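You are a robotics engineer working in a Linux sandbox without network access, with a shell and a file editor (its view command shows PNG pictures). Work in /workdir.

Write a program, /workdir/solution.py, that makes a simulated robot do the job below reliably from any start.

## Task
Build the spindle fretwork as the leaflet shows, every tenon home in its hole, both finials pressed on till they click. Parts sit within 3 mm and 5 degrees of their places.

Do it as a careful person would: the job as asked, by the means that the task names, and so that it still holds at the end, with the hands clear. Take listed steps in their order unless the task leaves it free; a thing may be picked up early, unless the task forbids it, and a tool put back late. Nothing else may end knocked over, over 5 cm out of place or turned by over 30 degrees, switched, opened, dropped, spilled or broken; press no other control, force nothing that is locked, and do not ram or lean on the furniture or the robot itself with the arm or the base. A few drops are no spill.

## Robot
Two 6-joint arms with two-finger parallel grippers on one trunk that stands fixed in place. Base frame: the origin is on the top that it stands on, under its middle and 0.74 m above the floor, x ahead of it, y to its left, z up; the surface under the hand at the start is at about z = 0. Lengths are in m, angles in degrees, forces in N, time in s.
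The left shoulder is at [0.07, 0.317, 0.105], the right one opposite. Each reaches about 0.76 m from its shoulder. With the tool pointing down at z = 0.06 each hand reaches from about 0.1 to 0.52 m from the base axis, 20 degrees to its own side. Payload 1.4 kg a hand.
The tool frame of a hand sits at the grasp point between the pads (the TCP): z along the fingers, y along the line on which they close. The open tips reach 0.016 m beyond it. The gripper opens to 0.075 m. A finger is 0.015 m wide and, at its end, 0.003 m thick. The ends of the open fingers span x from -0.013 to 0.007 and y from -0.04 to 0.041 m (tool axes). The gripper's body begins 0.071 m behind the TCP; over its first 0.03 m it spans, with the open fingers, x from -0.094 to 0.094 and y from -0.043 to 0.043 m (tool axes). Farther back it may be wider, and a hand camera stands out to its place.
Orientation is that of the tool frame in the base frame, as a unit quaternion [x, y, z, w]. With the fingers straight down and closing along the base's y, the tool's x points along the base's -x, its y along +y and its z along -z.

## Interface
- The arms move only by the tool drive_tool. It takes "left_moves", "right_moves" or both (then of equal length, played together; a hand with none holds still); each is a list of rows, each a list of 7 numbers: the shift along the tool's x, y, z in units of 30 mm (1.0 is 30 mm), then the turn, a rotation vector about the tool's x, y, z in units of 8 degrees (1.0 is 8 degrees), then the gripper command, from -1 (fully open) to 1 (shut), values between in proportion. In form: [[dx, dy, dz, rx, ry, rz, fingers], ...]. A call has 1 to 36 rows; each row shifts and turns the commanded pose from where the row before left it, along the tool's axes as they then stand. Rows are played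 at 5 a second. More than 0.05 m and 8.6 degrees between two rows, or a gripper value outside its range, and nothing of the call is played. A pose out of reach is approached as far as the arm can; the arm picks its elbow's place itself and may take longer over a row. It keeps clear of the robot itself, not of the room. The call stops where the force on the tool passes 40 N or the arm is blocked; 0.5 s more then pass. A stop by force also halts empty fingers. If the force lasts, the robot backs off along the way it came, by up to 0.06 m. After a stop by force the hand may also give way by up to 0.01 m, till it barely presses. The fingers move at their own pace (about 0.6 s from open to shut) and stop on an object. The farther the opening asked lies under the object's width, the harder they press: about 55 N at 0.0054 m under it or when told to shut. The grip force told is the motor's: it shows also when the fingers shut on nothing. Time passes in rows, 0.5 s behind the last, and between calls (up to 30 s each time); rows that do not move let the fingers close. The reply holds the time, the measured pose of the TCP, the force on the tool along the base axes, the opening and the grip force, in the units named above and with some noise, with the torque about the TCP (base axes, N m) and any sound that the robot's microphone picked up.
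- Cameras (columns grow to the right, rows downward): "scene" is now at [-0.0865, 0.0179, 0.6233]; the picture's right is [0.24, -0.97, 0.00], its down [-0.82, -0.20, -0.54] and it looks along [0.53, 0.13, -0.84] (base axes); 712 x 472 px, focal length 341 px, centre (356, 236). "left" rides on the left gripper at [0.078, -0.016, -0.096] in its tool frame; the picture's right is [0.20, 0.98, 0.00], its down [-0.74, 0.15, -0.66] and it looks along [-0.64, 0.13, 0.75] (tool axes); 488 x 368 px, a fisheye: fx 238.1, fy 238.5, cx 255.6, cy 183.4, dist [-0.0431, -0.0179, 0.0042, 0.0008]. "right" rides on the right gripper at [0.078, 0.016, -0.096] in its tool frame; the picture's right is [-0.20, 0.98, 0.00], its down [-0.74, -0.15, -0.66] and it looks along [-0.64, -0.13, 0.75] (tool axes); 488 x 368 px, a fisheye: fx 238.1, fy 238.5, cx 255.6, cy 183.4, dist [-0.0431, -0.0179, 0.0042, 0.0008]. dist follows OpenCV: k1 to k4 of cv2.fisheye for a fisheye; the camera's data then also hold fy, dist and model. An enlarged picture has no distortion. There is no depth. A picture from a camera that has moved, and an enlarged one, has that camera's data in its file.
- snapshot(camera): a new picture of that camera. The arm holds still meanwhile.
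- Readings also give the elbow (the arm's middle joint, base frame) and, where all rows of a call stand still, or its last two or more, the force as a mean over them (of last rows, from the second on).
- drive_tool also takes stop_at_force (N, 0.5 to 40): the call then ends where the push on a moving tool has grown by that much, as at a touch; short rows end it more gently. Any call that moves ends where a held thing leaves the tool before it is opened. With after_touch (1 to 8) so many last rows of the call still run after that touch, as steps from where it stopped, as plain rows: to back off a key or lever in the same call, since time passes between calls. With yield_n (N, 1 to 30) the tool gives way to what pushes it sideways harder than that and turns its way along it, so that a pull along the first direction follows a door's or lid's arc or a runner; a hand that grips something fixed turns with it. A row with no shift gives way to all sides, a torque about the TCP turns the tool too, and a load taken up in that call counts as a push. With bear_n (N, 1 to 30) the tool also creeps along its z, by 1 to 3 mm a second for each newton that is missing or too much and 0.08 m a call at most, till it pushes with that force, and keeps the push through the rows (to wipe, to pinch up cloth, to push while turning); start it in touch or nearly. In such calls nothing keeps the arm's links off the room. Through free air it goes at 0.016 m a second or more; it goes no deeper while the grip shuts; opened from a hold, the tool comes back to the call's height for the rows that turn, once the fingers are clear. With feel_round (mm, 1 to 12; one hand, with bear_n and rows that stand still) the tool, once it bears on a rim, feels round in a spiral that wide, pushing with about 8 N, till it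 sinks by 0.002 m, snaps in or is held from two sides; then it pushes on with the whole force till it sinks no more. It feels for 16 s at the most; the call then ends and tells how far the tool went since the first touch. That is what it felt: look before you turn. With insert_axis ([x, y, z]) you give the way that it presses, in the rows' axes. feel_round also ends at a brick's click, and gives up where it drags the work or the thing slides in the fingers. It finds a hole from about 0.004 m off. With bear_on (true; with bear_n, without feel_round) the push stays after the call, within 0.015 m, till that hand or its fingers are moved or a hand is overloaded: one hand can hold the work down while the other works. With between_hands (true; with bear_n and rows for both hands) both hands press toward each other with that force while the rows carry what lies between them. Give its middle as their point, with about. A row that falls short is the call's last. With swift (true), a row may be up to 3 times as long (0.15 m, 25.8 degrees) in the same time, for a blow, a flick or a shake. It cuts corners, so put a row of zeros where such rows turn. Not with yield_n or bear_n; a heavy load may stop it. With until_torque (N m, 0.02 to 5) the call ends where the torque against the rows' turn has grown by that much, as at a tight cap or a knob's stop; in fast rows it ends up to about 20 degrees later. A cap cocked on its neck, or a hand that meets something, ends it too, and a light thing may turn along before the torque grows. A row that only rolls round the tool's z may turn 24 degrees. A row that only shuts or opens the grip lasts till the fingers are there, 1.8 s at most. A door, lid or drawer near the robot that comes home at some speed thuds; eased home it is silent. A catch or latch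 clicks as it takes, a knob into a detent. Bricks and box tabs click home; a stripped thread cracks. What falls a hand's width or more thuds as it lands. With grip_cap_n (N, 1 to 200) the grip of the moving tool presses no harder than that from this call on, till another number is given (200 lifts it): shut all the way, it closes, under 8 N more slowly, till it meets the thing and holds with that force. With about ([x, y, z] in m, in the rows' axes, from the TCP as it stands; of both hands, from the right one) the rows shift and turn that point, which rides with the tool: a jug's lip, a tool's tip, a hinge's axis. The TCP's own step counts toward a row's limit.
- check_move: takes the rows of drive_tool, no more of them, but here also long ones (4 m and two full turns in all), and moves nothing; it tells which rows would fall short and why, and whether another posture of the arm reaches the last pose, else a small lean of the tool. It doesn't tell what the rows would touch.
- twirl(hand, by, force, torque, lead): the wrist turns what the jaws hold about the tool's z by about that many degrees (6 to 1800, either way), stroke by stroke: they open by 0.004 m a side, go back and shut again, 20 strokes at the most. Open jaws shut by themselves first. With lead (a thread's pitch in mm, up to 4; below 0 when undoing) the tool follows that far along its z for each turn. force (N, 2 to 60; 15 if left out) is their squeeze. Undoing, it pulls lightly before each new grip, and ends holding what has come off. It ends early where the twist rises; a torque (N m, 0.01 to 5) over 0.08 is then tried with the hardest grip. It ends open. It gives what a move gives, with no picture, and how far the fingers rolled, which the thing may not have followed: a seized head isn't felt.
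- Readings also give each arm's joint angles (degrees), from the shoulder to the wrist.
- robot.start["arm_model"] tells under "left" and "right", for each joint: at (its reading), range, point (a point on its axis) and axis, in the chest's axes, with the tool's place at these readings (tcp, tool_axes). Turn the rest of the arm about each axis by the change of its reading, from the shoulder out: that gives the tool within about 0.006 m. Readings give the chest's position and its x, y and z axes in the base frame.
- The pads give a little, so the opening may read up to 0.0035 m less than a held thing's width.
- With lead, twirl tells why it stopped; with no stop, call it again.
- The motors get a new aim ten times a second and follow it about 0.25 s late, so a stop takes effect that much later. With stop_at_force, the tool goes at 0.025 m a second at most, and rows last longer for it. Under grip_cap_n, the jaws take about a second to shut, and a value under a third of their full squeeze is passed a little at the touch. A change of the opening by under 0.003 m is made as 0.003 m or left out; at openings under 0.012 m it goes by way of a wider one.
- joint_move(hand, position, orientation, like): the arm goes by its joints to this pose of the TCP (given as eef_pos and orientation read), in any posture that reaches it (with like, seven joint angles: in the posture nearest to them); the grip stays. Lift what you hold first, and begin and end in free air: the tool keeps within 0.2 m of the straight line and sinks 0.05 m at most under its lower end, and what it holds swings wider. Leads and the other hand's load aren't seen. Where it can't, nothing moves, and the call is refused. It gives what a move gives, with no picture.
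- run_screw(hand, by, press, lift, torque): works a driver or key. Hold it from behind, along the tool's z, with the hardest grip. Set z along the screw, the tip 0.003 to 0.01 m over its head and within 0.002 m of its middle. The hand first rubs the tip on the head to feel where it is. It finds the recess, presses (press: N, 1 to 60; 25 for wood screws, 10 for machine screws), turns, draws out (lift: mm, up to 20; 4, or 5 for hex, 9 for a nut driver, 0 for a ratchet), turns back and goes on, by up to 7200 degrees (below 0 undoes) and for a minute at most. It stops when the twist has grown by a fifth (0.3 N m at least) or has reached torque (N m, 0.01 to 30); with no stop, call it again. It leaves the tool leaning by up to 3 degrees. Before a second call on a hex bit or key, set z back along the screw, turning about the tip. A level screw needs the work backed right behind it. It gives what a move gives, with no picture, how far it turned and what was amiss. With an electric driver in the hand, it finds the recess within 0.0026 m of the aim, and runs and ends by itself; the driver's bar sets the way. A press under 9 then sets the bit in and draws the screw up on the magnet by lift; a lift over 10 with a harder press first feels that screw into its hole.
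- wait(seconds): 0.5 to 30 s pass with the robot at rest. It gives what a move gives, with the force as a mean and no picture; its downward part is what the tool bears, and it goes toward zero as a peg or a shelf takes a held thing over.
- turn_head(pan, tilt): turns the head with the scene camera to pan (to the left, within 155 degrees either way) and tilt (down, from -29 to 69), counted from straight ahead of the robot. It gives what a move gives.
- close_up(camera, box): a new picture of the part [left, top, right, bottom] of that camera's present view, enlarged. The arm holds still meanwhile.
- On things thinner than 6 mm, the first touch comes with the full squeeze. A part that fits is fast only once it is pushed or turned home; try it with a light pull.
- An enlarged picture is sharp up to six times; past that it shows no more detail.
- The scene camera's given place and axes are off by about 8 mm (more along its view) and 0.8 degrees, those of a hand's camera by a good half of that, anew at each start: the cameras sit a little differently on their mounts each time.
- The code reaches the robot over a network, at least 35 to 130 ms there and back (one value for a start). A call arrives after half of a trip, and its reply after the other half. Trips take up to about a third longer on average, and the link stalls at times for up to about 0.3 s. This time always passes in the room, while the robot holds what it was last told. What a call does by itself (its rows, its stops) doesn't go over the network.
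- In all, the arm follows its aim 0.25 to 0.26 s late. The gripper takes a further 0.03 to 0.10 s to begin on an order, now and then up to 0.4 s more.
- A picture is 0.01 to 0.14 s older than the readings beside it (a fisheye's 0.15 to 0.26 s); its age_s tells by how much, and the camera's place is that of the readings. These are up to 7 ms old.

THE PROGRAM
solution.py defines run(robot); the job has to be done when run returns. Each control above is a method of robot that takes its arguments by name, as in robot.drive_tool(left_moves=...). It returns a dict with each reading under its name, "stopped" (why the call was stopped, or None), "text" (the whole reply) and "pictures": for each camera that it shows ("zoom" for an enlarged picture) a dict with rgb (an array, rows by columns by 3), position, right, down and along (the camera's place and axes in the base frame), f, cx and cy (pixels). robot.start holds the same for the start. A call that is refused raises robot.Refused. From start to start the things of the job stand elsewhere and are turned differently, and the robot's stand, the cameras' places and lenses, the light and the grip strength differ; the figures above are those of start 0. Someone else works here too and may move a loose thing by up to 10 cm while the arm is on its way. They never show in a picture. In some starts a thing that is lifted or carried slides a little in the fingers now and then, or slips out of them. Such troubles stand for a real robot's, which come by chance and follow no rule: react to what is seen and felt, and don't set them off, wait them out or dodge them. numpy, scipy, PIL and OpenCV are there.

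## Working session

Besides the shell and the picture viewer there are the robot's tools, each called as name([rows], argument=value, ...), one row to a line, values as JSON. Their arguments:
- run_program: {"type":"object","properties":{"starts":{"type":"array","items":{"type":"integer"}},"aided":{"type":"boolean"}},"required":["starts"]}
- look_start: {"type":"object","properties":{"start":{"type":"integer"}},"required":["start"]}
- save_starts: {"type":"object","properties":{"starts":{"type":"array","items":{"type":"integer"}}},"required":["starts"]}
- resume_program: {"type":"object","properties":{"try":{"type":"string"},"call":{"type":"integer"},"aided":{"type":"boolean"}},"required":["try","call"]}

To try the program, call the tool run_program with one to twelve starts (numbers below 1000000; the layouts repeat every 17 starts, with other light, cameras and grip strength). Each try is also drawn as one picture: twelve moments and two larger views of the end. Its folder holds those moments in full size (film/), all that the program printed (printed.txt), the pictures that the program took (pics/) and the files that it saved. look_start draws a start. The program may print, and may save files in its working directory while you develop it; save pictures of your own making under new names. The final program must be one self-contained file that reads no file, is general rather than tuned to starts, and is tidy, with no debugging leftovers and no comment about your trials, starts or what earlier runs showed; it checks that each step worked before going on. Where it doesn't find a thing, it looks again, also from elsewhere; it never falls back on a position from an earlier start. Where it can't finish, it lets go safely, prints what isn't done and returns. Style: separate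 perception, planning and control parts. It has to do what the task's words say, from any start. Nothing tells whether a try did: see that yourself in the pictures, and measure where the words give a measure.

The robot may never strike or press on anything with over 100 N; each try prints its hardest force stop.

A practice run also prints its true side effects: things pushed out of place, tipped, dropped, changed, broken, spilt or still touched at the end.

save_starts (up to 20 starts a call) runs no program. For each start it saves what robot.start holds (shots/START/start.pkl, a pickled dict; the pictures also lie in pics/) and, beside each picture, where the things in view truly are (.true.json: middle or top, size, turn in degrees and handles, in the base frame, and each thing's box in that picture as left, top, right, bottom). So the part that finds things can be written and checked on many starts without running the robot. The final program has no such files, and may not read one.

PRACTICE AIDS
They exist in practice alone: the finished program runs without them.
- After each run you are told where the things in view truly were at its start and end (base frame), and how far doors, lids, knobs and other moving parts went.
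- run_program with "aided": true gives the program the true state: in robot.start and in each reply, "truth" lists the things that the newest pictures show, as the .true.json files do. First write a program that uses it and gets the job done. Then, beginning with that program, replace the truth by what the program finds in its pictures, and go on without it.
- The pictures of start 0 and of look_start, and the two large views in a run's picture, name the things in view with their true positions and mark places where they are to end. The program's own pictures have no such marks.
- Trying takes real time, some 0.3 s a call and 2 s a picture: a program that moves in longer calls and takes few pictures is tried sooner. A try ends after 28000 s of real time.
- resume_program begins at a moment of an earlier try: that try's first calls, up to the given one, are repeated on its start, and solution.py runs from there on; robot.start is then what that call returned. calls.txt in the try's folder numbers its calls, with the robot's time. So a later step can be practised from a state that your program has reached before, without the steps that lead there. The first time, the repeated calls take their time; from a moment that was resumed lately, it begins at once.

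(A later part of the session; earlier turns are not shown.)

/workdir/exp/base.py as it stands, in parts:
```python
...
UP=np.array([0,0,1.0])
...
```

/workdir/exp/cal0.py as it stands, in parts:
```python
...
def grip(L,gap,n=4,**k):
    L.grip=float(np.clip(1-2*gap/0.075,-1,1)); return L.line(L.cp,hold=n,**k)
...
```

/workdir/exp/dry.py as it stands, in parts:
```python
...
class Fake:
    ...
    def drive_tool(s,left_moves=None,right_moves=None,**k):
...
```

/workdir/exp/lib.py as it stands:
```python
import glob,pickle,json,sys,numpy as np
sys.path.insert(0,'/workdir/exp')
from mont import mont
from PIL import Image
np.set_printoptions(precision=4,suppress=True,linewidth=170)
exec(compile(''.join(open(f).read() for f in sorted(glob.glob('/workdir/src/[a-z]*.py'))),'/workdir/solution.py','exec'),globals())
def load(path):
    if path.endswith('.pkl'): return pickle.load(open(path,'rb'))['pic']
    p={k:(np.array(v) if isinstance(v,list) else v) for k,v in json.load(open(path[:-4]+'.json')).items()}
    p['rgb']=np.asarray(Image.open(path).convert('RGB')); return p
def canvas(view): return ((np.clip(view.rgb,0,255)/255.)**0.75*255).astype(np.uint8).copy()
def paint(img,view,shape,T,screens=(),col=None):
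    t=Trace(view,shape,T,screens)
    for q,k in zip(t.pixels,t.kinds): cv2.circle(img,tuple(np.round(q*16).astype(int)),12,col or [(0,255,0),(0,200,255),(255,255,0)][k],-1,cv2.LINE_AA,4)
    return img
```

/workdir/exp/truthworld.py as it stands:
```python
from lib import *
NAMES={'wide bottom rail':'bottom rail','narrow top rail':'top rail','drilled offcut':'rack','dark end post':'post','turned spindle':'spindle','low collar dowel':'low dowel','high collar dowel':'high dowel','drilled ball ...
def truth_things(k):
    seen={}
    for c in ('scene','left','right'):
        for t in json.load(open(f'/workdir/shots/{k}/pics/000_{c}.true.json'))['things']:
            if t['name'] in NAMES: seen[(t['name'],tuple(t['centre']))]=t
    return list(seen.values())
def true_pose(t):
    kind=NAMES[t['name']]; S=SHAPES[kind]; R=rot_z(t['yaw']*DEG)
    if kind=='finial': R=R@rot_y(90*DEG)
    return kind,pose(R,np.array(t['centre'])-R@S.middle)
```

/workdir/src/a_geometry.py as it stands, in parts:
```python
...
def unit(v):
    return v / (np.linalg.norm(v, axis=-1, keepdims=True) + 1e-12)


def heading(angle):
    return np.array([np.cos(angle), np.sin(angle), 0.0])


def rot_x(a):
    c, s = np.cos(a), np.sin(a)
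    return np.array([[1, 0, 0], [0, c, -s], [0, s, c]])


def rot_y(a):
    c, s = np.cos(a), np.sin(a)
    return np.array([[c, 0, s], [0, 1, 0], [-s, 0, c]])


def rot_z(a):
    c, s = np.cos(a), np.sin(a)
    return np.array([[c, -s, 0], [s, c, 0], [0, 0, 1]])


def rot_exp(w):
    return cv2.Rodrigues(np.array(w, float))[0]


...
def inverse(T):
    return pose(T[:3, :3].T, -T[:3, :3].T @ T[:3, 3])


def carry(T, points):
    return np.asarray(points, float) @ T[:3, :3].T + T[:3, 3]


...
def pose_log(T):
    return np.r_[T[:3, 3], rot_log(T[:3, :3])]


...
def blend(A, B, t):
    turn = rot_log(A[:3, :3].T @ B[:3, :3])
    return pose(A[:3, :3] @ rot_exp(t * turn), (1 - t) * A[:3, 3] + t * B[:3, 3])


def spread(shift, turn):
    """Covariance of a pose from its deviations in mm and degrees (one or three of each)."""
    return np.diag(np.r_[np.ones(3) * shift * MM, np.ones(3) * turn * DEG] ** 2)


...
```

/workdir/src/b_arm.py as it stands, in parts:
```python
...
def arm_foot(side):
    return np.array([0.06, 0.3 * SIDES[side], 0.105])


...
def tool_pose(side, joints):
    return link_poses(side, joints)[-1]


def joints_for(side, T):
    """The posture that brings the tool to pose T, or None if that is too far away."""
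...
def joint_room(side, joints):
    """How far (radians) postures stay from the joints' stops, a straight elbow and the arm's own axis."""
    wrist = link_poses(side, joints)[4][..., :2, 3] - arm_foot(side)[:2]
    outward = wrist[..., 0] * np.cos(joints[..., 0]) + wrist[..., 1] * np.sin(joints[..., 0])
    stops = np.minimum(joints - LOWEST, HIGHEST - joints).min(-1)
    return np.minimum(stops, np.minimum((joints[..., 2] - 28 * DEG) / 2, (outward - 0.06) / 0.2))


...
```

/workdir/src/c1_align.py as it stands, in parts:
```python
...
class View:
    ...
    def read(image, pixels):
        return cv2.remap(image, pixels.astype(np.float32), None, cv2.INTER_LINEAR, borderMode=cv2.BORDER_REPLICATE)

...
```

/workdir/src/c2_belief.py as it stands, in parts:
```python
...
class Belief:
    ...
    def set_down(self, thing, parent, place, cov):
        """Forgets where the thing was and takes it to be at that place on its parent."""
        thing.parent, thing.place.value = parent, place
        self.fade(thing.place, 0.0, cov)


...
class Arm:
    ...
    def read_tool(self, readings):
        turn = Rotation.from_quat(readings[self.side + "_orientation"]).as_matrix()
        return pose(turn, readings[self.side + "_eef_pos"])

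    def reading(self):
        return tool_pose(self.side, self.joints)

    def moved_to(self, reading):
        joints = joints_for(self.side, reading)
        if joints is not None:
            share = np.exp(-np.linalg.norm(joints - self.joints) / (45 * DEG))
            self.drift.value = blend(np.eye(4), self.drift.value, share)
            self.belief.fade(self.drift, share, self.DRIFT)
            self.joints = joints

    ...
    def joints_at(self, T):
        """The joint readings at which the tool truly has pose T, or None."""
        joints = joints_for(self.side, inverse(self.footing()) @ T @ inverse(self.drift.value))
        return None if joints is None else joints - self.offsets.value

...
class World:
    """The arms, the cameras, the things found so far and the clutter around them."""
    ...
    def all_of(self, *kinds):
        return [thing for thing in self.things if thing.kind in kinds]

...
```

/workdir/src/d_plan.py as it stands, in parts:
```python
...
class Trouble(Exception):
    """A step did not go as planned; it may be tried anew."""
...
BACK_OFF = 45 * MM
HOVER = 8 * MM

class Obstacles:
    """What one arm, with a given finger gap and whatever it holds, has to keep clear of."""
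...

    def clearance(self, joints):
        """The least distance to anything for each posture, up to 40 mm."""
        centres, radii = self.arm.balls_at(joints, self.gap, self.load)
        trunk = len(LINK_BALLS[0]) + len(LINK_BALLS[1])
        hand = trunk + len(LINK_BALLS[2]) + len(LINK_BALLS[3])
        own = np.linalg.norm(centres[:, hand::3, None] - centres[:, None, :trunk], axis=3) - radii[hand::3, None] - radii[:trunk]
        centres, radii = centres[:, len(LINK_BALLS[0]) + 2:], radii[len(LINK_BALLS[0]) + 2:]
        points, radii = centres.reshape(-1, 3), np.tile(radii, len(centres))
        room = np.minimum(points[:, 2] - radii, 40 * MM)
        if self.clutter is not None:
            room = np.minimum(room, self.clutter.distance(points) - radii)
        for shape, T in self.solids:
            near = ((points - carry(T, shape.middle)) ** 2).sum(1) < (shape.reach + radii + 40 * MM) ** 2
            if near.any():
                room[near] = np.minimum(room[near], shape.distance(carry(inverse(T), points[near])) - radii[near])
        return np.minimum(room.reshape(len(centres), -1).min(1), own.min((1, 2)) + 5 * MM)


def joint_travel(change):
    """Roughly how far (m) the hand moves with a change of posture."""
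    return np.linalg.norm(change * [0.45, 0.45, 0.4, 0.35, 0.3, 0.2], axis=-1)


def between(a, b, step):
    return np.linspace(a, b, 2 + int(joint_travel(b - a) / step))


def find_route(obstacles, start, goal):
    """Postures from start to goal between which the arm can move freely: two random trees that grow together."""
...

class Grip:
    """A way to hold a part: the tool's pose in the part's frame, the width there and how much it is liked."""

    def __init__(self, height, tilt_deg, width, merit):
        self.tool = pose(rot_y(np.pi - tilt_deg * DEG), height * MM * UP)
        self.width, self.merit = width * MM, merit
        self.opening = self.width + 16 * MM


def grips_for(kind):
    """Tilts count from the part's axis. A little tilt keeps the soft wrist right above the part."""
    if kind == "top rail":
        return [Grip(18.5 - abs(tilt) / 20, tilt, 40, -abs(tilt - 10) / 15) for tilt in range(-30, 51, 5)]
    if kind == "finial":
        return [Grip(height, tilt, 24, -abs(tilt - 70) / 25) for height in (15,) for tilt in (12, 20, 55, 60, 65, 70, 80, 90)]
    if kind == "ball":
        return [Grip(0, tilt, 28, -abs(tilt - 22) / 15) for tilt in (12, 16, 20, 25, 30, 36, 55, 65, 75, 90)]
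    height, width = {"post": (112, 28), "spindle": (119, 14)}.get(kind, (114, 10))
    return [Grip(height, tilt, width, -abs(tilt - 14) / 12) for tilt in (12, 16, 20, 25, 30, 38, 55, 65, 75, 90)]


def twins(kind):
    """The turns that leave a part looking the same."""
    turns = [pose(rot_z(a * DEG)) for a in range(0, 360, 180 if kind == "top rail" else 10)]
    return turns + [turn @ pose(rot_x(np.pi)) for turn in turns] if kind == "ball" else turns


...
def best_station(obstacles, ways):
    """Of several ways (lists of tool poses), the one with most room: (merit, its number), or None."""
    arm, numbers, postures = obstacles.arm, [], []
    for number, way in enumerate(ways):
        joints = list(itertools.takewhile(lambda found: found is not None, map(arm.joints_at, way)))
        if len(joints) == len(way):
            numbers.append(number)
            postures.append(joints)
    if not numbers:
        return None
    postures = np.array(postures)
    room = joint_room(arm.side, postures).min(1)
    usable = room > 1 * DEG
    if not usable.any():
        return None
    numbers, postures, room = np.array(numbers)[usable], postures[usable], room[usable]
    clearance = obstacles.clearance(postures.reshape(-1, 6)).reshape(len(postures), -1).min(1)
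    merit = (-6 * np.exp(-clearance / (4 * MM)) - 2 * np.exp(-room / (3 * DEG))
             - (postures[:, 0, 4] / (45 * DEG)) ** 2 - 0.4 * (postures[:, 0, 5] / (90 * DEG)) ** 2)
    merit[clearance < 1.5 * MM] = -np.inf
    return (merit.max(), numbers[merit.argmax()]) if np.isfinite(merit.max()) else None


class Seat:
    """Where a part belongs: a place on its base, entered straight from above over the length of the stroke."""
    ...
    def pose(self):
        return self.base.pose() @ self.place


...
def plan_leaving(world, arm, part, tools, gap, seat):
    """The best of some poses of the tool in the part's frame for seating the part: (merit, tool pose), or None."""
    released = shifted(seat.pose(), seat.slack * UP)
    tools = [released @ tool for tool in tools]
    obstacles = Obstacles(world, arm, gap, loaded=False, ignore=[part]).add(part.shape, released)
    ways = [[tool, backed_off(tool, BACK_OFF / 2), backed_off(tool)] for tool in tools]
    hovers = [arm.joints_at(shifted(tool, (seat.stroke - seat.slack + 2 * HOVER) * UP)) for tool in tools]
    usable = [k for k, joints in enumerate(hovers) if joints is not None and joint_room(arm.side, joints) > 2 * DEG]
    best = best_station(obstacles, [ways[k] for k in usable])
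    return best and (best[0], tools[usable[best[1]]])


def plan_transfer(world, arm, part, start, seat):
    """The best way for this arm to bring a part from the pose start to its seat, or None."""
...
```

```bash
cd /workdir/exp; cat >> truthworld.py <<'EOF'
PARK=np.array([115,5,80,85,0,0])*DEG
def make_world(k):
    start=pickle.load(open(f'/workdir/shots/{k}/start.pkl','rb')); w=World(start); th=[true_pose(t) for t in truth_things(k)]
    for s,a in w.arms.items(): a.joints=PARK*[SIDES[s],1,1,1,1,1]
    for sel,first in ((lambda y:y>0.2,0),(lambda y:y<0.2,0)):
        rods=sorted([(kd,T) for kd,T in th if kd in RODS and sel(T[1,3])],key=lambda o:o[1][0,3])
        d=unit(rods[-1][1][:3,3]-rods[0][1][:3,3]); R=rot_z(np.arctan2(d[1],d[0]))
        rack=w.add('rack',TABLE,pose(R,(rods[0][1][:3,3]+0.099*d)*[1,1,0]),spread(1,1))
        for j,(kd,T) in enumerate(rods): w.add(kd,rack,pose(p=SHAPES['rack'].holes[j]),spread(.3,.3))
    for kd,T in th:
        if kd not in RODS: w.add(kd,TABLE,T,spread(1,1))
    return w,start
EOF
cat > t2.py <<'EOF'
from truthworld import *
import time
for k in map(int,sys.argv[1:]) if sys.argv[1:] else range(17):
    w,start=make_world(k); rail=w.all_of('bottom rail')[0]; top=w.all_of('top rail')[0]; t0=time.time()
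    lf=Bar((10,400,260)); w.things.append(type('X',(),dict(kind='leaf',shape=lf,pose=lambda s:pose(rot_y(12*DEG),[top.pose()[0,3]*0+0.585,0.2,0]),rides_on=lambda s,f:False))())
    done={}; out=[]
    def do(seat):
        best=None
        for part in [p for p in w.all_of(seat.kind) if p not in done.values()]:
            for side,arm in w.arms.items():
                p=plan_transfer(w,arm,part,part.pose(),seat)
                if p and (best is None or p.merit-(side=='right')*2>best[0]): best=(p.merit-(side=='right')*2,p,part)
        if best is None:
            out.append(seat.name+':NONE'); part=[p for p in w.all_of(seat.kind) if p not in done.values()][0]
        else:
            m,p,part=best; out.append('%s:%s%d/%.1f'%(seat.name,p.arm.side[0].upper(),round(180-np.degrees(np.arctan2(p.grip.tool[0,2],p.grip.tool[2,2]))%360),p.merit))
        done[seat.name]=part; w.belief.set_down(part,seat.base,seat.place,spread(.1,.1))
    for h,kind in ((1,'post'),(7,'post'),(3,'spindle'),(5,'spindle'),(2,'low dowel'),(6,'low dowel'),(4,'high dowel')):
        do(Seat('h%d'%h,kind,rail,pose(p=rail.shape.holes[h-1]),19))
    for h,c in ((2,30),(4,72),(6,30)): do(Seat('b%d'%h,'ball',done['h%d'%h],pose(p=(c+12.6)*MM*UP),143-c,max(0,96-c-12.6)))
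    do(Seat('top','top rail',rail,pose(p=.154*UP),30))
    for h in (1,7): do(Seat('f%d'%h,'finial',done['h%d'%h],pose(p=.148*UP),12))
    print(k,'%.0fs'%(time.time()-t0),' '.join(out),flush=True)
EOF
export OMP_NUM_THREADS=1 OPENBLAS_NUM_THREADS=1; (python3 t2.py 0 1 2 3 4 5 6 7 8 > /tmp/a.txt &  python3 t2.py 9 10 11 12 13 14 15 16 > /tmp/b.txt; wait); cat /tmp/a.txt /tmp/b.txt
```

```text
0 4s h1:L16/-1.8 h7:L16/-1.8 h3:L16/-1.9 h5:L16/-1.9 h2:L16/-1.8 h6:L16/-1.8 h4:L20/-2.2 b2:NONE b4:NONE b6:NONE top:NONE f1:NONE f7:NONE
1 4s h1:L16/-1.8 h7:L16/-1.9 h3:L20/-2.2 h5:L38/-3.6 h2:L16/-1.8 h6:L25/-2.9 h4:R20/-2.2 b2:NONE b4:NONE b6:NONE top:L20/-5.9 f1:NONE f7:NONE
2 4s h1:L16/-1.8 h7:L16/-1.9 h3:L20/-2.2 h5:L30/-3.0 h2:L16/-1.8 h6:L20/-2.2 h4:L38/-3.7 b2:NONE b4:NONE b6:NONE top:NONE f1:NONE f7:NONE
3 4s h1:L16/-1.8 h7:L16/-1.8 h3:L16/-1.9 h5:L16/-1.9 h2:L16/-1.9 h6:L16/-1.8 h4:L20/-2.2 b2:NONE b4:NONE b6:NONE top:NONE f1:NONE f7:NONE
4 4s h1:L16/-1.8 h7:L16/-1.8 h3:L16/-2.1 h5:L20/-2.3 h2:L16/-1.8 h6:L16/-2.0 h4:L25/-2.7 b2:NONE b4:NONE b6:NONE top:NONE f1:NONE f7:NONE
5 4s h1:L16/-1.8 h7:L16/-1.8 h3:L16/-1.9 h5:L20/-2.4 h2:L16/-1.8 h6:L16/-2.1 h4:L30/-3.0 b2:NONE b4:NONE b6:NONE top:NONE f1:NONE f7:NONE
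6 4s h1:L16/-1.8 h7:L20/-2.1 h3:L25/-2.6 h5:L25/-2.6 h2:L16/-1.8 h6:L20/-2.3 h4:L25/-2.9 b2:NONE b4:NONE b6:NONE top:L25/-6.3 f1:NONE f7:NONE
7 4s h1:L16/-1.8 h7:L20/-2.2 h3:L16/-2.1 h5:R16/-1.9 h2:L16/-1.8 h6:L38/-3.6 h4:R20/-2.2 b2:NONE b4:NONE b6:NONE top:L25/-6.0 f1:NONE f7:NONE
8 3s h1:L16/-1.8 h7:L16/-1.9 h3:L16/-1.8 h5:L38/-3.7 h2:L16/-2.0 h6:L30/-3.0 h4:L38/-3.8 b2:NONE b4:NONE b6:NONE top:R35/-6.3 f1:NONE f7:NONE
9 4s h1:L16/-1.8 h7:L16/-1.9 h3:L16/-1.8 h5:L20/-2.5 h2:L16/-1.8 h6:L16/-1.8 h4:L16/-2.0 b2:NONE b4:NONE b6:NONE top:NONE f1:NONE f7:NONE
10 4s h1:L16/-1.8 h7:L25/-2.6 h3:L20/-2.2 h5:L38/-3.8 h2:L16/-1.8 h6:L30/-3.3 h4:R20/-2.3 b2:NONE b4:NONE b6:NONE top:L30/-6.8 f1:NONE f7:NONE
11 4s h1:L16/-1.8 h7:L16/-2.1 h3:L16/-1.8 h5:L38/-3.6 h2:L16/-2.0 h6:L30/-3.0 h4:L38/-3.8 b2:NONE b4:NONE b6:NONE top:L25/-6.1 f1:NONE f7:NONE
12 4s h1:L16/-1.8 h7:L25/-2.6 h3:L16/-2.0 h5:L30/-3.0 h2:L16/-1.8 h6:L25/-2.6 h4:L30/-3.2 b2:NONE b4:NONE b6:NONE top:L30/-6.6 f1:NONE f7:NONE
13 4s h1:L16/-1.8 h7:L20/-2.1 h3:L30/-3.0 h5:L38/-3.6 h2:L16/-1.8 h6:L30/-3.0 h4:L38/-4.0 b2:NONE b4:NONE b6:NONE top:L25/-6.9 f1:NONE f7:NONE
14 4s h1:L16/-1.8 h7:L20/-2.1 h3:L20/-2.3 h5:L30/-3.0 h2:L16/-1.8 h6:L25/-2.6 h4:L38/-3.6 b2:NONE b4:NONE b6:NONE top:L30/-6.5 f1:NONE f7:NONE
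15 4s h1:L16/-1.8 h7:L16/-1.8 h3:L16/-1.8 h5:L20/-2.2 h2:L16/-1.9 h6:L16/-1.9 h4:L25/-2.6 b2:NONE b4:NONE b6:NONE top:NONE f1:NONE f7:NONE
16 4s h1:L16/-1.8 h7:L16/-1.8 h3:L16/-1.9 h5:L20/-2.3 h2:L16/-1.9 h6:L16/-2.0 h4:L25/-2.8 b2:NONE b4:NONE b6:NONE top:NONE f1:NONE f7:NONE
```

```bash
cd /workdir/exp; cat > t3.py <<'EOF'
from truthworld import *
for k in range(17):
    w,start=make_world(k); rail=w.all_of('bottom rail')[0]; top=w.all_of('top rail')[0]
    print(k,rail.pose()[:2,3],round(np.degrees(np.arctan2(rail.pose()[1,0],rail.pose()[0,0]))),top.pose()[:2,3])
    for side,arm in w.arms.items():
        s=''
        for tilt in (-40,-35,-30,-20,10,20,30,40,50):
            g=Grip(18.5,tilt,40,0); r=[]
            for T in (top.pose(),rail.pose()@pose(p=(.154+.038)*UP)):
                js=[arm.joints_at(T@t@g.tool) for t in twins('top rail')]
                r.append(max(-9 if j is None else max(-9,joint_room(side,j)/DEG) for j in js))
            s+=' %3d:%3d/%3d'%(tilt,*r)
        print('   ',side[0],s)
EOF
python3 t3.py
```

```text
0 [0.311 0.213] -89 [0.465 0.184]
    l  -40: 24/  0 -35: 23/  0 -30: 21/  0 -20: 18/ -1  10: 26/ -4  20: 28/ -2  30: 31/ -1  40: 33/ -1  50: 34/ -3
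    r  -40: -9/ -9 -35: -9/ -9 -30: -9/ -9 -20: -9/ -9  10: -9/ -9  20: -9/ -9  30: -9/ -9  40: -9/ -9  50: -9/  2
1 [0.282 0.098] -87 [0.391 0.086]
    l  -40:  2/  3 -35:  1/  2 -30:  1/  1 -20:  3/ -2  10: 30/ -1  20: 35/  6  30: 39/ 13  40: 42/ 21  50: 44/ 28
    r  -40: -7/ -9 -35: -6/ -9 -30: -6/ -9 -20: -6/ -9  10: -2/ -9  20: 12/ -9  30: 20/  7  40: 26/ 18  50: 31/ 26
2 [0.359 0.188] -87 [0.485 0.183]
    l  -40: 26/  6 -35: 25/  4 -30: 24/  3 -20: 20/  0  10: 22/ -5  20: 24/ -1  30: 27/  1  40: 29/  4  50: 30/  5
    r  -40: -9/ -9 -35: -9/ -9 -30: -9/ -9 -20: -9/ -9  10: -9/ -9  20: -9/ -9  30: -9/ -9  40: -9/ -9  50: -9/ -9
3 [0.254 0.268] -92 [0.39 0.24]
    l  -40: 35/ -9 -35: 36/ -9 -30: 37/ -9 -20: 35/ -9  10: 35/ -7  20: 36/ -9  30: 30/ -9  40: 25/ -9  50: 17/ -9
    r  -40: -9/ -9 -35: -9/ -9 -30: -9/ -9 -20: -9/ -9  10: -9/ -9  20: -9/ -9  30: -9/ -9  40: -9/ -9  50: 10/ -9
4 [0.311 0.192] -92 [0.4   0.225]
    l  -40: 38/  0 -35: 36/  0 -30: 33/  0 -20: 29/ -1  10: 35/ -4  20: 37/ -1  30: 37/  0  40: 32/  0  50: 26/ -1
    r  -40: -9/ -9 -35: -9/ -9 -30: -9/ -9 -20: -9/ -9  10: -9/ -9  20: -9/ -9  30: -9/ -9  40: -9/ -9  50: 10/ 10
5 [0.32 0.19] -90 [0.411 0.176]
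    l  -40: 37/  2 -35: 35/  2 -30: 33/  1 -20: 28/  0  10: 33/ -4  20: 35/ -1  30: 36/  1  40: 32/  2  50: 26/  1
    r  -40: -9/ -9 -35: -9/ -9 -30: -9/ -9 -20: -9/ -9  10: -9/ -9  20: -9/ -9  30: -9/ -9  40: 12/ -9  50: 21/  8
6 [0.318 0.11 ] -89 [0.429 0.056]
    l  -40: 10/ 12 -35: 10/ 11 -30:  9/  9 -20:  7/  6  10: 21/ -4  20: 26/  3  30: 30/  9  40: 33/ 16  50: 36/ 22
    r  -40: -9/ -9 -35: -9/ -9 -30: -9/ -9 -20: -9/ -9  10: -9/ -9  20: 11/ -9  30: 20/ -9  40: 26/ 12  50: 32/ 22
7 [0.305 0.068] -89 [0.399 0.111]
    l  -40: 11/  0 -35: 11/  0 -30: 10/  0 -20:  8/ -3  10: 31/ -4  20: 35/  4  30: 38/ 13  40: 41/ 22  50: 41/ 31
    r  -40: -9/ -9 -35: -9/ -9 -30: -9/ -9 -20: -9/ -9  10: -9/ -9  20:  3/ -9  30: 15/ 10  40: 22/ 20  50: 28/ 27
8 [0.309 0.097] -107 [0.448 0.119]
    l  -40: 12/  4 -35: 11/  4 -30: 10/  2 -20:  8/  0  10: 24/ -6  20: 28/ -2  30: 32/  0  40: 35/  2  50: 38/  3
    r  -40: -7/ -9 -35: -6/ -9 -30: -6/ -9 -20: -6/ -9  10: -9/ -9  20: -9/ -9  30: -9/  7  40: 10/ 19  50: 18/ 28
9 [0.334 0.309] -83 [0.46 0.27]
    l  -40: 26/ -9 -35: 27/ -8 -30: 28/ -7 -20: 29/ -6  10: 28/ -7  20: 28/ -7  30: 27/ -9  40: 22/ -9  50: 15/ -9
    r  -40: -9/ -9 -35: -9/ -9 -30: -9/ -9 -20: -9/ -9  10: -9/ -9  20: -9/ -9  30: -9/ -9  40: -9/ -9  50: -9/ -9
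10 [0.346 0.067] -95 [0.481 0.081]
    l  -40: 23/ 12 -35: 22/ 11 -30: 21/  9 -20: 18/  4  10: 13/ -9  20: 17/ -1  30: 20/  6  40: 23/ 13  50: 25/ 21
    r  -40: -9/ -9 -35: -9/ -9 -30: -9/ -9 -20: -9/ -9  10: -9/ -9  20: -9/ -9  30:  3/  3  40: 15/ 16  50: 23/ 25
11 [0.28  0.071] -95 [0.494 0.086]
    l  -40:  8/  7 -35:  8/  6 -30:  8/  5 -20:  6/  1  10: 10/ -3  20: 17/  4  30: 22/ 11  40: 26/ 19  50: 30/ 26
    r  -40: -2/ -9 -35: -1/ -9 -30: -1/ -9 -20: -1/ -9  10: -9/ -9  20: -9/ -4  30: -9/ 15  40:  1/ 24  50: 12/ 31
12 [0.349 0.072] -93 [0.436 0.106]
    l  -40: 17/ 10 -35: 16/  9 -30: 15/  8 -20: 12/  5  10: 25/ -9  20: 29/ -1  30: 32/  7  40: 34/ 14  50: 37/ 22
    r  -40: -9/ -9 -35: -9/ -9 -30: -9/ -9 -20: -9/ -9  10: -9/ -9  20: -9/ -9  30:  8/  0  40: 18/ 14  50: 25/ 23
13 [0.309 0.116] -93 [0.49  0.108]
    l  -40: 25/ 13 -35: 24/ 11 -30: 24/  9 -20: 21/  4  10: 14/ -3  20: 18/  2  30: 20/  7  40: 22/ 12  50: 24/ 17
    r  -40: -9/ -9 -35: -9/ -9 -30: -9/ -9 -20: -9/ -9  10: -9/ -9  20: -9/ -9  30: -9/ -9  40:  7/ 13  50: 17/ 23
14 [0.337 0.111] -89 [0.472 0.103]
    l  -40:  9/ 13 -35:  9/ 12 -30:  8/ 10 -20:  6/  5  10: 18/ -5  20: 23/  1  30: 27/  8  40: 31/ 14  50: 34/ 21
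    r  -40: -4/ -9 -35: -3/ -9 -30: -3/ -9 -20: -3/ -9  10: -9/ -9  20: -9/ -9  30: -9/ -9  40:  6/  8  50: 15/ 19
15 [0.281 0.192] -91 [0.455 0.195]
    l  -40: 28/  0 -35: 26/  0 -30: 24/  0 -20: 21/ -1  10: 28/ -3  20: 30/  0  30: 32/  0  40: 34/  1  50: 35/  0
    r  -40: -9/ -9 -35: -9/ -9 -30: -9/ -9 -20: -9/ -9  10: -9/ -9  20: -9/ -9  30: -9/ -9  40: -9/ -9  50: -1/ 14
16 [0.27  0.187] -89 [0.417 0.16 ]
    l  -40: 25/  1 -35: 23/  1 -30: 22/  0 -20: 18/  0  10: 32/ -3  20: 35/  0  30: 37/  2  40: 39/  3  50: 38/  2
    r  -40: -9/ -9 -35: -9/ -9 -30: -9/ -9 -20: -9/ -9  10: -9/ -9  20: -9/ -9  30: -9/ -9  40: 11/  0  50: 20/ 16
```

```bash
cd /workdir/exp; cat > t3.py <<'EOF'
from truthworld import *
for k in (0,2,3,4,5,8,9,15,16):
    w,start=make_world(k); rail=w.all_of('bottom rail')[0]; top=w.all_of('top rail')[0]
    print(k,rail.pose()[:2,3],round(np.degrees(np.arctan2(rail.pose()[1,0],rail.pose()[0,0]))),top.pose()[:2,3])
    arm=w.arms['left']
    for roll in (0,6):
      s=''
      for off in (0,25,50,75,100,125):
        best=(-9,0,0)
        for tilt in (-35,-30,-20,-10,0,10,20,30,35):
          for sg in (1,-1):
            g=pose(p=[sg*off*MM,0,0])@Grip(18.5,tilt,40,0).tool; r=[]
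            for Ts in ([top.pose()],[rail.pose()@pose(rot_x(a*roll*DEG),(.154+.036)*UP) for a in (1,-1)]):
                js=[arm.joints_at(T@t@g) for t in twins('top rail') for T in Ts]
                r.append(max(-9 if j is None else max(-9,joint_room('left',j)/DEG) for j in js))
            best=max(best,(min(r),tilt,sg))
        s+='  %3d:%3d(%3d,%2d)'%(off,*best)
      print('   ',roll,s)
EOF
python3 t3.py; python3 -c "
import pickle
s=pickle.load(open('/workdir/shots/0/start.pkl','rb')); print(s['arm_model']['left'])"
```

```text
0 [0.311 0.213] -89 [0.465 0.184]
    0     0:  0(-35, 1)   25:  3(-35,-1)   50:  7(-35,-1)   75: 10( 35, 1)  100: 13( 35, 1)  125: 16( 35, 1)
    6     0:  5( 35, 1)   25:  9( 35, 1)   50: 13( 35, 1)   75: 16( 35, 1)  100: 19( 35, 1)  125: 22( 35, 1)
2 [0.359 0.188] -87 [0.485 0.183]
    0     0:  5(-35, 1)   25:  8(-35,-1)   50: 12(-35,-1)   75: 11( 35, 1)  100: 13( 35, 1)  125: 14( 35, 1)
    6     0: 11(-35, 1)   25: 15(-35,-1)   50: 16(-35,-1)   75: 18( 35, 1)  100: 20( 35, 1)  125: 21( 35, 1)
3 [0.254 0.268] -92 [0.39 0.24]
    0     0: -7( 10, 1)   25: -5( 20, 1)   50: -3( 20, 1)   75:  0( 35, 1)  100:  5( 35, 1)  125:  9( 35, 1)
    6     0: -2( 10, 1)   25: -1( 20, 1)   50:  1( 20, 1)   75:  5( 35, 1)  100: 10( 35, 1)  125: 15( 35, 1)
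4 [0.311 0.192] -92 [0.4   0.225]
    0     0:  1(-35, 1)   25:  4(-35,-1)   50:  8(-35,-1)   75: 12(-35,-1)  100: 14( 35, 1)  125: 16( 35, 1)
    6     0:  6( 35, 1)   25: 10( 35, 1)   50: 14(-35,-1)   75: 17( 35, 1)  100: 20( 35, 1)  125: 22( 35, 1)
5 [0.32 0.19] -90 [0.411 0.176]
    0     0:  2(-35, 1)   25:  6(-35,-1)   50: 10(-35,-1)   75: 13(-35,-1)  100: 14( 35, 1)  125: 16( 35, 1)
    6     0:  8( 35, 1)   25: 12(-35,-1)   50: 16(-35,-1)   75: 18( 35, 1)  100: 21( 35, 1)  125: 23( 35, 1)
8 [0.309 0.097] -107 [0.448 0.119]
    0     0:  4(-35, 1)   25:  7(-35,-1)   50:  8( 35, 1)   75: 10( 35, 1)  100: 12( 35, 1)  125: 14( 35, 1)
    6     0: 10(-35, 1)   25: 12( 35, 1)   50: 15( 35, 1)   75: 17( 35, 1)  100: 19( 35, 1)  125: 21( 35, 1)
9 [0.334 0.309] -83 [0.46 0.27]
    0     0: -6(-10, 1)   25: -4(-20,-1)   50: -1(-30,-1)   75:  1(-35,-1)  100:  5(-35,-1)  125:  8(-35,-1)
    6     0:  0(-10, 1)   25:  1(-20,-1)   50:  3(-30,-1)   75:  7(-35,-1)  100: 11(-35,-1)  125: 15(-35,-1)
15 [0.281 0.192] -91 [0.455 0.195]
    0     0:  1( 35, 1)   25:  5( 35, 1)   50:  9( 35, 1)   75: 13(-35,-1)  100: 16( 35, 1)  125: 18( 35, 1)
    6     0:  7( 35, 1)   25: 11( 35, 1)   50: 15( 35, 1)   75: 18( 35, 1)  100: 21( 35, 1)  125: 24( 35, 1)
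16 [0.27  0.187] -89 [0.417 0.16 ]
    0     0:  3( 35, 1)   25:  8( 35, 1)   50: 12( 35, 1)   75: 15( 35, 1)  100: 18( 35, 1)  125: 20( 35, 1)
    6     0:  9( 35, 1)   25: 13( 35, 1)   50: 17( 35, 1)   75: 20( 35, 1)  100: 23( 35, 1)  125: 25( 35, 1)
{'at': [-58.98, 1.06, 0.0, 100.43, 78.25, 90.2, -58.82], 'range': [[-148.0, 173.0], [-88.0, 118.0], [0.0, 0.0], [2.0, 175.0], [-88.0, 88.0], [2.0, 178.0], [-118.0, 118.0]], 'point': [[0.06, 0.3, -0.0409], [0.0703, 0.3171, 0.0], [0.0703, 0.3171, 0.0], [0.0728, 0.3213, 0.264], [0.2027, 0.5373, 0.274], [0.2232, 0.5715, 0.2002], [0.2029, 0.5378, 0.1647]], 'axis': [[0.0, 0.0, -1.0], [-0.857, 0.5153, 0.0], [0.0, 0.0, 0.0], [-0.857, 0.5153, 0.0], [-0.857, 0.5153, 0.0], [0.5153, 0.857, 0.0045], [0.0007, -0.0057, 1.0]], 'slides': [False, False, False, False, False, False, False], 'tcp': [0.1588, 0.5384, 0.0337], 'tool_axes': [[-1.0, -0.0028, 0.0007], [-0.0028, 1.0, 0.0057], [-0.0007, 0.0057, -1.0]]}
```

```bash
cd /workdir
python3 - <<'EOF'
s=open('src/d_plan.py').read()
a=s.index('class Grip:'); b=s.index('def twins(kind)')
s=s[:a]+'''class Grip:
    """A way to hold a part: a point of it (mm) lies between the pads, depth beyond the TCP; the tilt counts from its z."""

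    def __init__(self, point, depth, tilt_deg, width, merit):
        self.tool = pose(rot_y(np.pi - tilt_deg * DEG), np.array(point) * MM) @ pose(p=-depth * MM * UP)
        self.width, self.merit = width * MM, merit
        self.opening = self.width + 16 * MM


def grips_for(kind):
    """A little tilt keeps the soft wrist right above the part; much tilt is for parts that lie on their side."""
    if kind == "top rail":
        return [Grip((along, 0, 9), 9.5, tilt, 40, -abs(along) / 40 - abs(tilt) / 60)
                for along in range(-125, 126, 25) for tilt in (-32, -20, 10, 20, 32)]
    if kind == "finial":
        return [Grip((0, 0, 7), 6.5, tilt, 24, -abs(tilt - 70) / 25) for tilt in (55, 60, 65, 70, 80, 90)]
    if kind == "ball":
        return [Grip((0, 0, 0), 5.5, tilt, 28, -abs(tilt - 22) / 15) for tilt in (12, 16, 20, 25, 30, 36, 55, 65, 75, 90)]
    height, width = {"post": (112, 28), "spindle": (119, 14)}.get(kind, (114, 10))
    return [Grip((0, 0, height), 0, tilt, width, -abs(tilt - 14) / 12) for tilt in (12, 16, 20, 25, 30, 38)]


'''+s[b:]
s=s.replace('''    def clearance(self, joints):
        """The least distance to anything for each posture, up to 40 mm."""''','''    def clearance(self, joints, table_factor=1.0):
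        """The least distance to anything for each posture, up to 40 mm."""''')
s=s.replace("room = np.minimum(points[:, 2] - radii, 40 * MM)","room = np.minimum(table_factor * (points[:, 2] - radii), 40 * MM)")
s=s.replace("obstacles.clearance(postures.reshape(-1, 6)).reshape","obstacles.clearance(postures.reshape(-1, 6), 4.0).reshape")
s=s.replace("(seat.stroke - seat.slack + 2 * HOVER) * UP","(seat.stroke - seat.slack + HOVER) * UP")
s=s.replace("HOVER = 8 * MM","HOVER = 7 * MM")
s=s.replace('''                for along in range(-125, 126, 25) for tilt''','''                for along in range(-125, 126, 25) for tilt''')
s+='''

def plan_viewpoint(world, arm, target, swing_deg, tilt_deg, distance, lowest=0.25):
    """A posture, as near to the wish as can be, in which the hand's camera sees the target ahead of the fingers."""
    eye, outward = world.cameras[arm.side].mount.value[:3, 3], target - arm_foot(arm.side)
    obstacles, choices = Obstacles(world, arm, arm.gap), []
    for swing, tilt, away in itertools.product(range(-60, 61, 15), range(10, 71, 10), np.arange(0.16, 0.5, 0.04)):
        R = rot_z(np.arctan2(outward[1], outward[0]) + swing * DEG) @ rot_y(np.pi - tilt * DEG)
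        tool = pose(R, target - R @ (eye + away * np.array([-0.2, 0, 0.98])))
        joints = arm.joints_at(tool) if tool[2, 3] >= lowest else None
        if joints is not None and joint_room(arm.side, joints) > 4 * DEG:
            choices.append((((swing - swing_deg) / 20) ** 2 + ((tilt - tilt_deg) / 20) ** 2 + ((away - distance) / 0.08) ** 2, joints))
    for _, joints in sorted(choices, key=lambda choice: choice[0]):
        if obstacles.clearance(joints)[0] > 35 * MM:
            return joints
    return None
'''
open('src/d_plan.py','w').write(s)
EOF
cat > src/e_control.py <<'EOF'


# ======================================================================================
# Control
# ======================================================================================

ROW_SHIFT, ROW_TURN, MOST_ROWS = 30 * MM, 8 * DEG, 36
PARKED = np.array([115, 5, 80, 85, 0, 0]) * DEG


def stride(a, b):
    """The size of a move between two poses, with turns counted at a hand's length."""
    change = pose_log(inverse(a) @ b)
    return max(np.linalg.norm(change[:3]), 0.25 * np.linalg.norm(change[3:]))


class Hand:
    """Moves one arm and its fingers. Poses handed to it are true poses of the tool in the table's frame."""

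    def __init__(self, robot, world, side):
        self.robot, self.world, self.side = robot, world, side
        self.arm, self.camera = world.arms[side], world.cameras[side]
        self.fingers, self.reply = -1.0, robot.start

    def play(self, readings, rest=1, **options):
        """Drives from the present reading through further ones, a row each, and rests for some rows."""
        poses = [self.arm.reading()] + list(readings)
        changes = [pose_log(inverse(a) @ b) for a, b in zip(poses, poses[1:])] + [np.zeros(6)] * rest
        rows = [[*map(float, change / np.repeat([ROW_SHIFT, ROW_TURN], 3)), self.fingers] for change in changes]
        for first in range(0, len(rows), MOST_ROWS):
            try:
                self.reply = self.robot.drive_tool(**{self.side + "_moves": rows[first:first + MOST_ROWS]}, **options)
            except self.robot.Refused as refusal:
                raise Trouble("a move was refused: %s" % refusal) from refusal
            for arm in self.world.arms.values():
                arm.moved_to(arm.read_tool(self.reply))
                arm.gap = self.reply[arm.side + "_finger_gap"]
            if self.reply["stopped"]:
                raise Trouble("the %s arm was stopped: %s" % (self.side, self.reply["stopped"]))

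    def set_fingers(self, gap):
        order = float(np.clip(1 - 2 * gap / WIDEST_GAP, -1, 1))
        if order != self.fingers:
            self.fingers = order
            self.play([], rest=3)

    def reading_at(self, T):
        joints = self.arm.joints_at(T)
        if joints is None or joint_room(self.side, joints) < -1.5 * DEG:
            raise Trouble("the %s arm cannot reach that pose" % self.side)
        return tool_pose(self.side, joints)

    def glide(self, T, step=8 * MM, rest=1):
        """Goes straight to a pose nearby."""
        start, end = self.arm.reading(), self.reading_at(T)
        count = 1 + int(stride(start, end) / step)
        self.play([blend(start, end, k / count) for k in range(1, count + 1)], rest)

    def miss(self, T, point):
        """How far a point that rides on the tool is from where pose T would have it."""
        return carry(self.arm.pose(), point) - carry(T, point)

    def settle(self, T, tolerance=0.7 * MM, points=((0, 0, 0),), step=8 * MM):
        """Glides to a pose and makes up for what the soft joints fall short of."""
        for _ in range(4):
            self.glide(T, step)
            if np.linalg.norm(self.miss(T, points), axis=1).max() < tolerance:
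                break

    def follow(self, route, obstacles):
        """Goes along a route of postures, slowly at its corners and where it is tight."""
        legs = [between(a, b, 3 * MM) for a, b in zip(route, route[1:])]
        path = np.concatenate([legs[0][:1]] + [leg[1:] for leg in legs])
        poses = tool_pose(self.side, path)
        way = np.r_[0, np.cumsum([stride(a, b) for a, b in zip(poses, poses[1:])])]
        corners = way[np.r_[0, np.cumsum([len(leg) - 1 for leg in legs])]]
        pace = np.clip(obstacles.clearance(path), 8 * MM, 32 * MM)
        pace = np.minimum(pace, np.sqrt((5 * MM) ** 2 + 14 * MM * np.abs(way[:, None] - corners).min(1)))
        times = np.r_[0, np.cumsum(np.diff(way) / pace[1:])]
        ticks = np.linspace(0, times[-1], 2 + int(times[-1]))[1:]
        self.play(tool_pose(self.side, np.array([np.interp(ticks, times, joint) for joint in path.T]).T))

    def travel_to(self, joints):
        if joint_travel(joints - self.arm.joints) > 5 * MM:
            obstacles = Obstacles(self.world, self.arm, self.arm.gap)
            self.follow(find_route(obstacles, self.arm.joints, joints), obstacles)

    def travel(self, T):
        self.travel_to(joints_for(self.side, self.reading_at(T)))

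    def park(self):
        joints = PARKED * [SIDES[self.side], 1, 1, 1, 1, 1]
        if joint_travel(joints - self.arm.joints) > 50 * MM:
            self.travel_to(joints)

    def rise(self):
        """From the starting pose straight up, leaning the tool as the wrist needs it, to above all parts."""
        start, wrist = self.arm.reading(), heading(self.arm.joints[0] + np.pi / 2)
        heights = np.linspace(start[2, 3], 0.27, 12)[1:]
        self.play([pose(rot_exp(-wrist * np.interp(z, (0.14, 0.27), (0, 30 * DEG))) @ start[:3, :3], [*start[:2, 3], z])
                   for z in heights])
EOF
cd exp; sed -i 's/out.append(.%s:%s%d\/%.1f.%(seat.name,p.arm.side\[0\].upper(),/out.append("%s:%s%s%d\/%.1f"%(seat.name,p.arm.side[0].upper(),"%d@"%(p.grip.tool[0,3]*1000) if seat.name=="top" else "",/' t2.py; sed -i '/^PARK=/d; s/PARK\*/PARKED*/' truthworld.py
export OMP_NUM_THREADS=1 OPENBLAS_NUM_THREADS=1; (python3 t2.py 0 1 2 3 4 5 6 7 8 > /tmp/a.txt &  python3 t2.py 9 10 11 12 13 14 15 16 > /tmp/b.txt; wait); cat /tmp/a.txt /tmp/b.txt | sed 's/h1.*b2/b2/'
```

```text
0 3s b2:L25/-2.4 b4:L20/-1.7 b6:L25/-1.9 top:L69@32/-5.6 f1:L80/-5.3 f7:L70/-5.3
1 3s b2:L20/-1.8 b4:L20/-1.7 b6:L30/-2.1 top:L-3@20/-2.9 f1:L70/-6.9 f7:R80/-5.0
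2 3s b2:L20/-2.1 b4:L20/-1.7 b6:L20/-1.8 top:L44@32/-5.1 f1:L80/-4.0 f7:NONE
3 3s b2:L25/-2.2 b4:L20/-1.9 b6:L20/-2.2 top:L119@32/-7.0 f1:NONE f7:R80/-4.7
4 4s b2:L25/-2.4 b4:L20/-1.7 b6:L20/-2.0 top:L44@32/-5.5 f1:NONE f7:NONE
5 3s b2:L20/-2.3 b4:L36/-3.5 b6:R25/-2.4 top:L44@32/-5.3 f1:L80/-4.9 f7:NONE
6 4s b2:L20/-1.9 b4:L20/-1.7 b6:L20/-1.8 top:L-5@32/-3.4 f1:L80/-5.4 f7:NONE
7 4s b2:L20/-1.8 b4:L20/-1.7 b6:L20/-1.8 top:L-3@20/-3.1 f1:L70/-5.3 f7:L70/-5.1
8 3s b2:L20/-2.2 b4:L25/-1.7 b6:L25/-2.0 top:L44@32/-5.2 f1:L90/-5.5 f7:R70/-6.0
9 3s b2:L20/-2.1 b4:L20/-1.6 b6:L20/-2.0 top:L119@32/-7.5 f1:NONE f7:NONE
10 3s b2:L20/-1.9 b4:L20/-1.7 b6:L25/-1.9 top:L-5@32/-3.7 f1:R80/-4.0 f7:L70/-6.5
11 4s b2:L20/-1.9 b4:L20/-1.8 b6:L20/-2.6 top:L-3@20/-3.3 f1:L80/-5.3 f7:NONE
12 4s b2:L20/-1.9 b4:L20/-1.7 b6:L25/-2.0 top:L-5@32/-3.6 f1:R80/-4.7 f7:NONE
13 3s b2:L20/-2.0 b4:L20/-1.7 b6:R25/-1.9 top:L-5@32/-3.8 f1:R80/-4.4 f7:NONE
14 3s b2:L20/-1.9 b4:L20/-1.8 b6:L20/-1.8 top:L-5@32/-3.5 f1:L80/-4.3 f7:R90/-4.8
15 4s b2:L25/-2.5 b4:L20/-1.8 b6:L20/-2.0 top:L44@32/-5.1 f1:L80/-7.6 f7:NONE
16 4s b2:L25/-2.5 b4:L20/-1.8 b6:L25/-2.2 top:L44@32/-4.8 f1:R80/-4.0 f7:L80/-4.0
```

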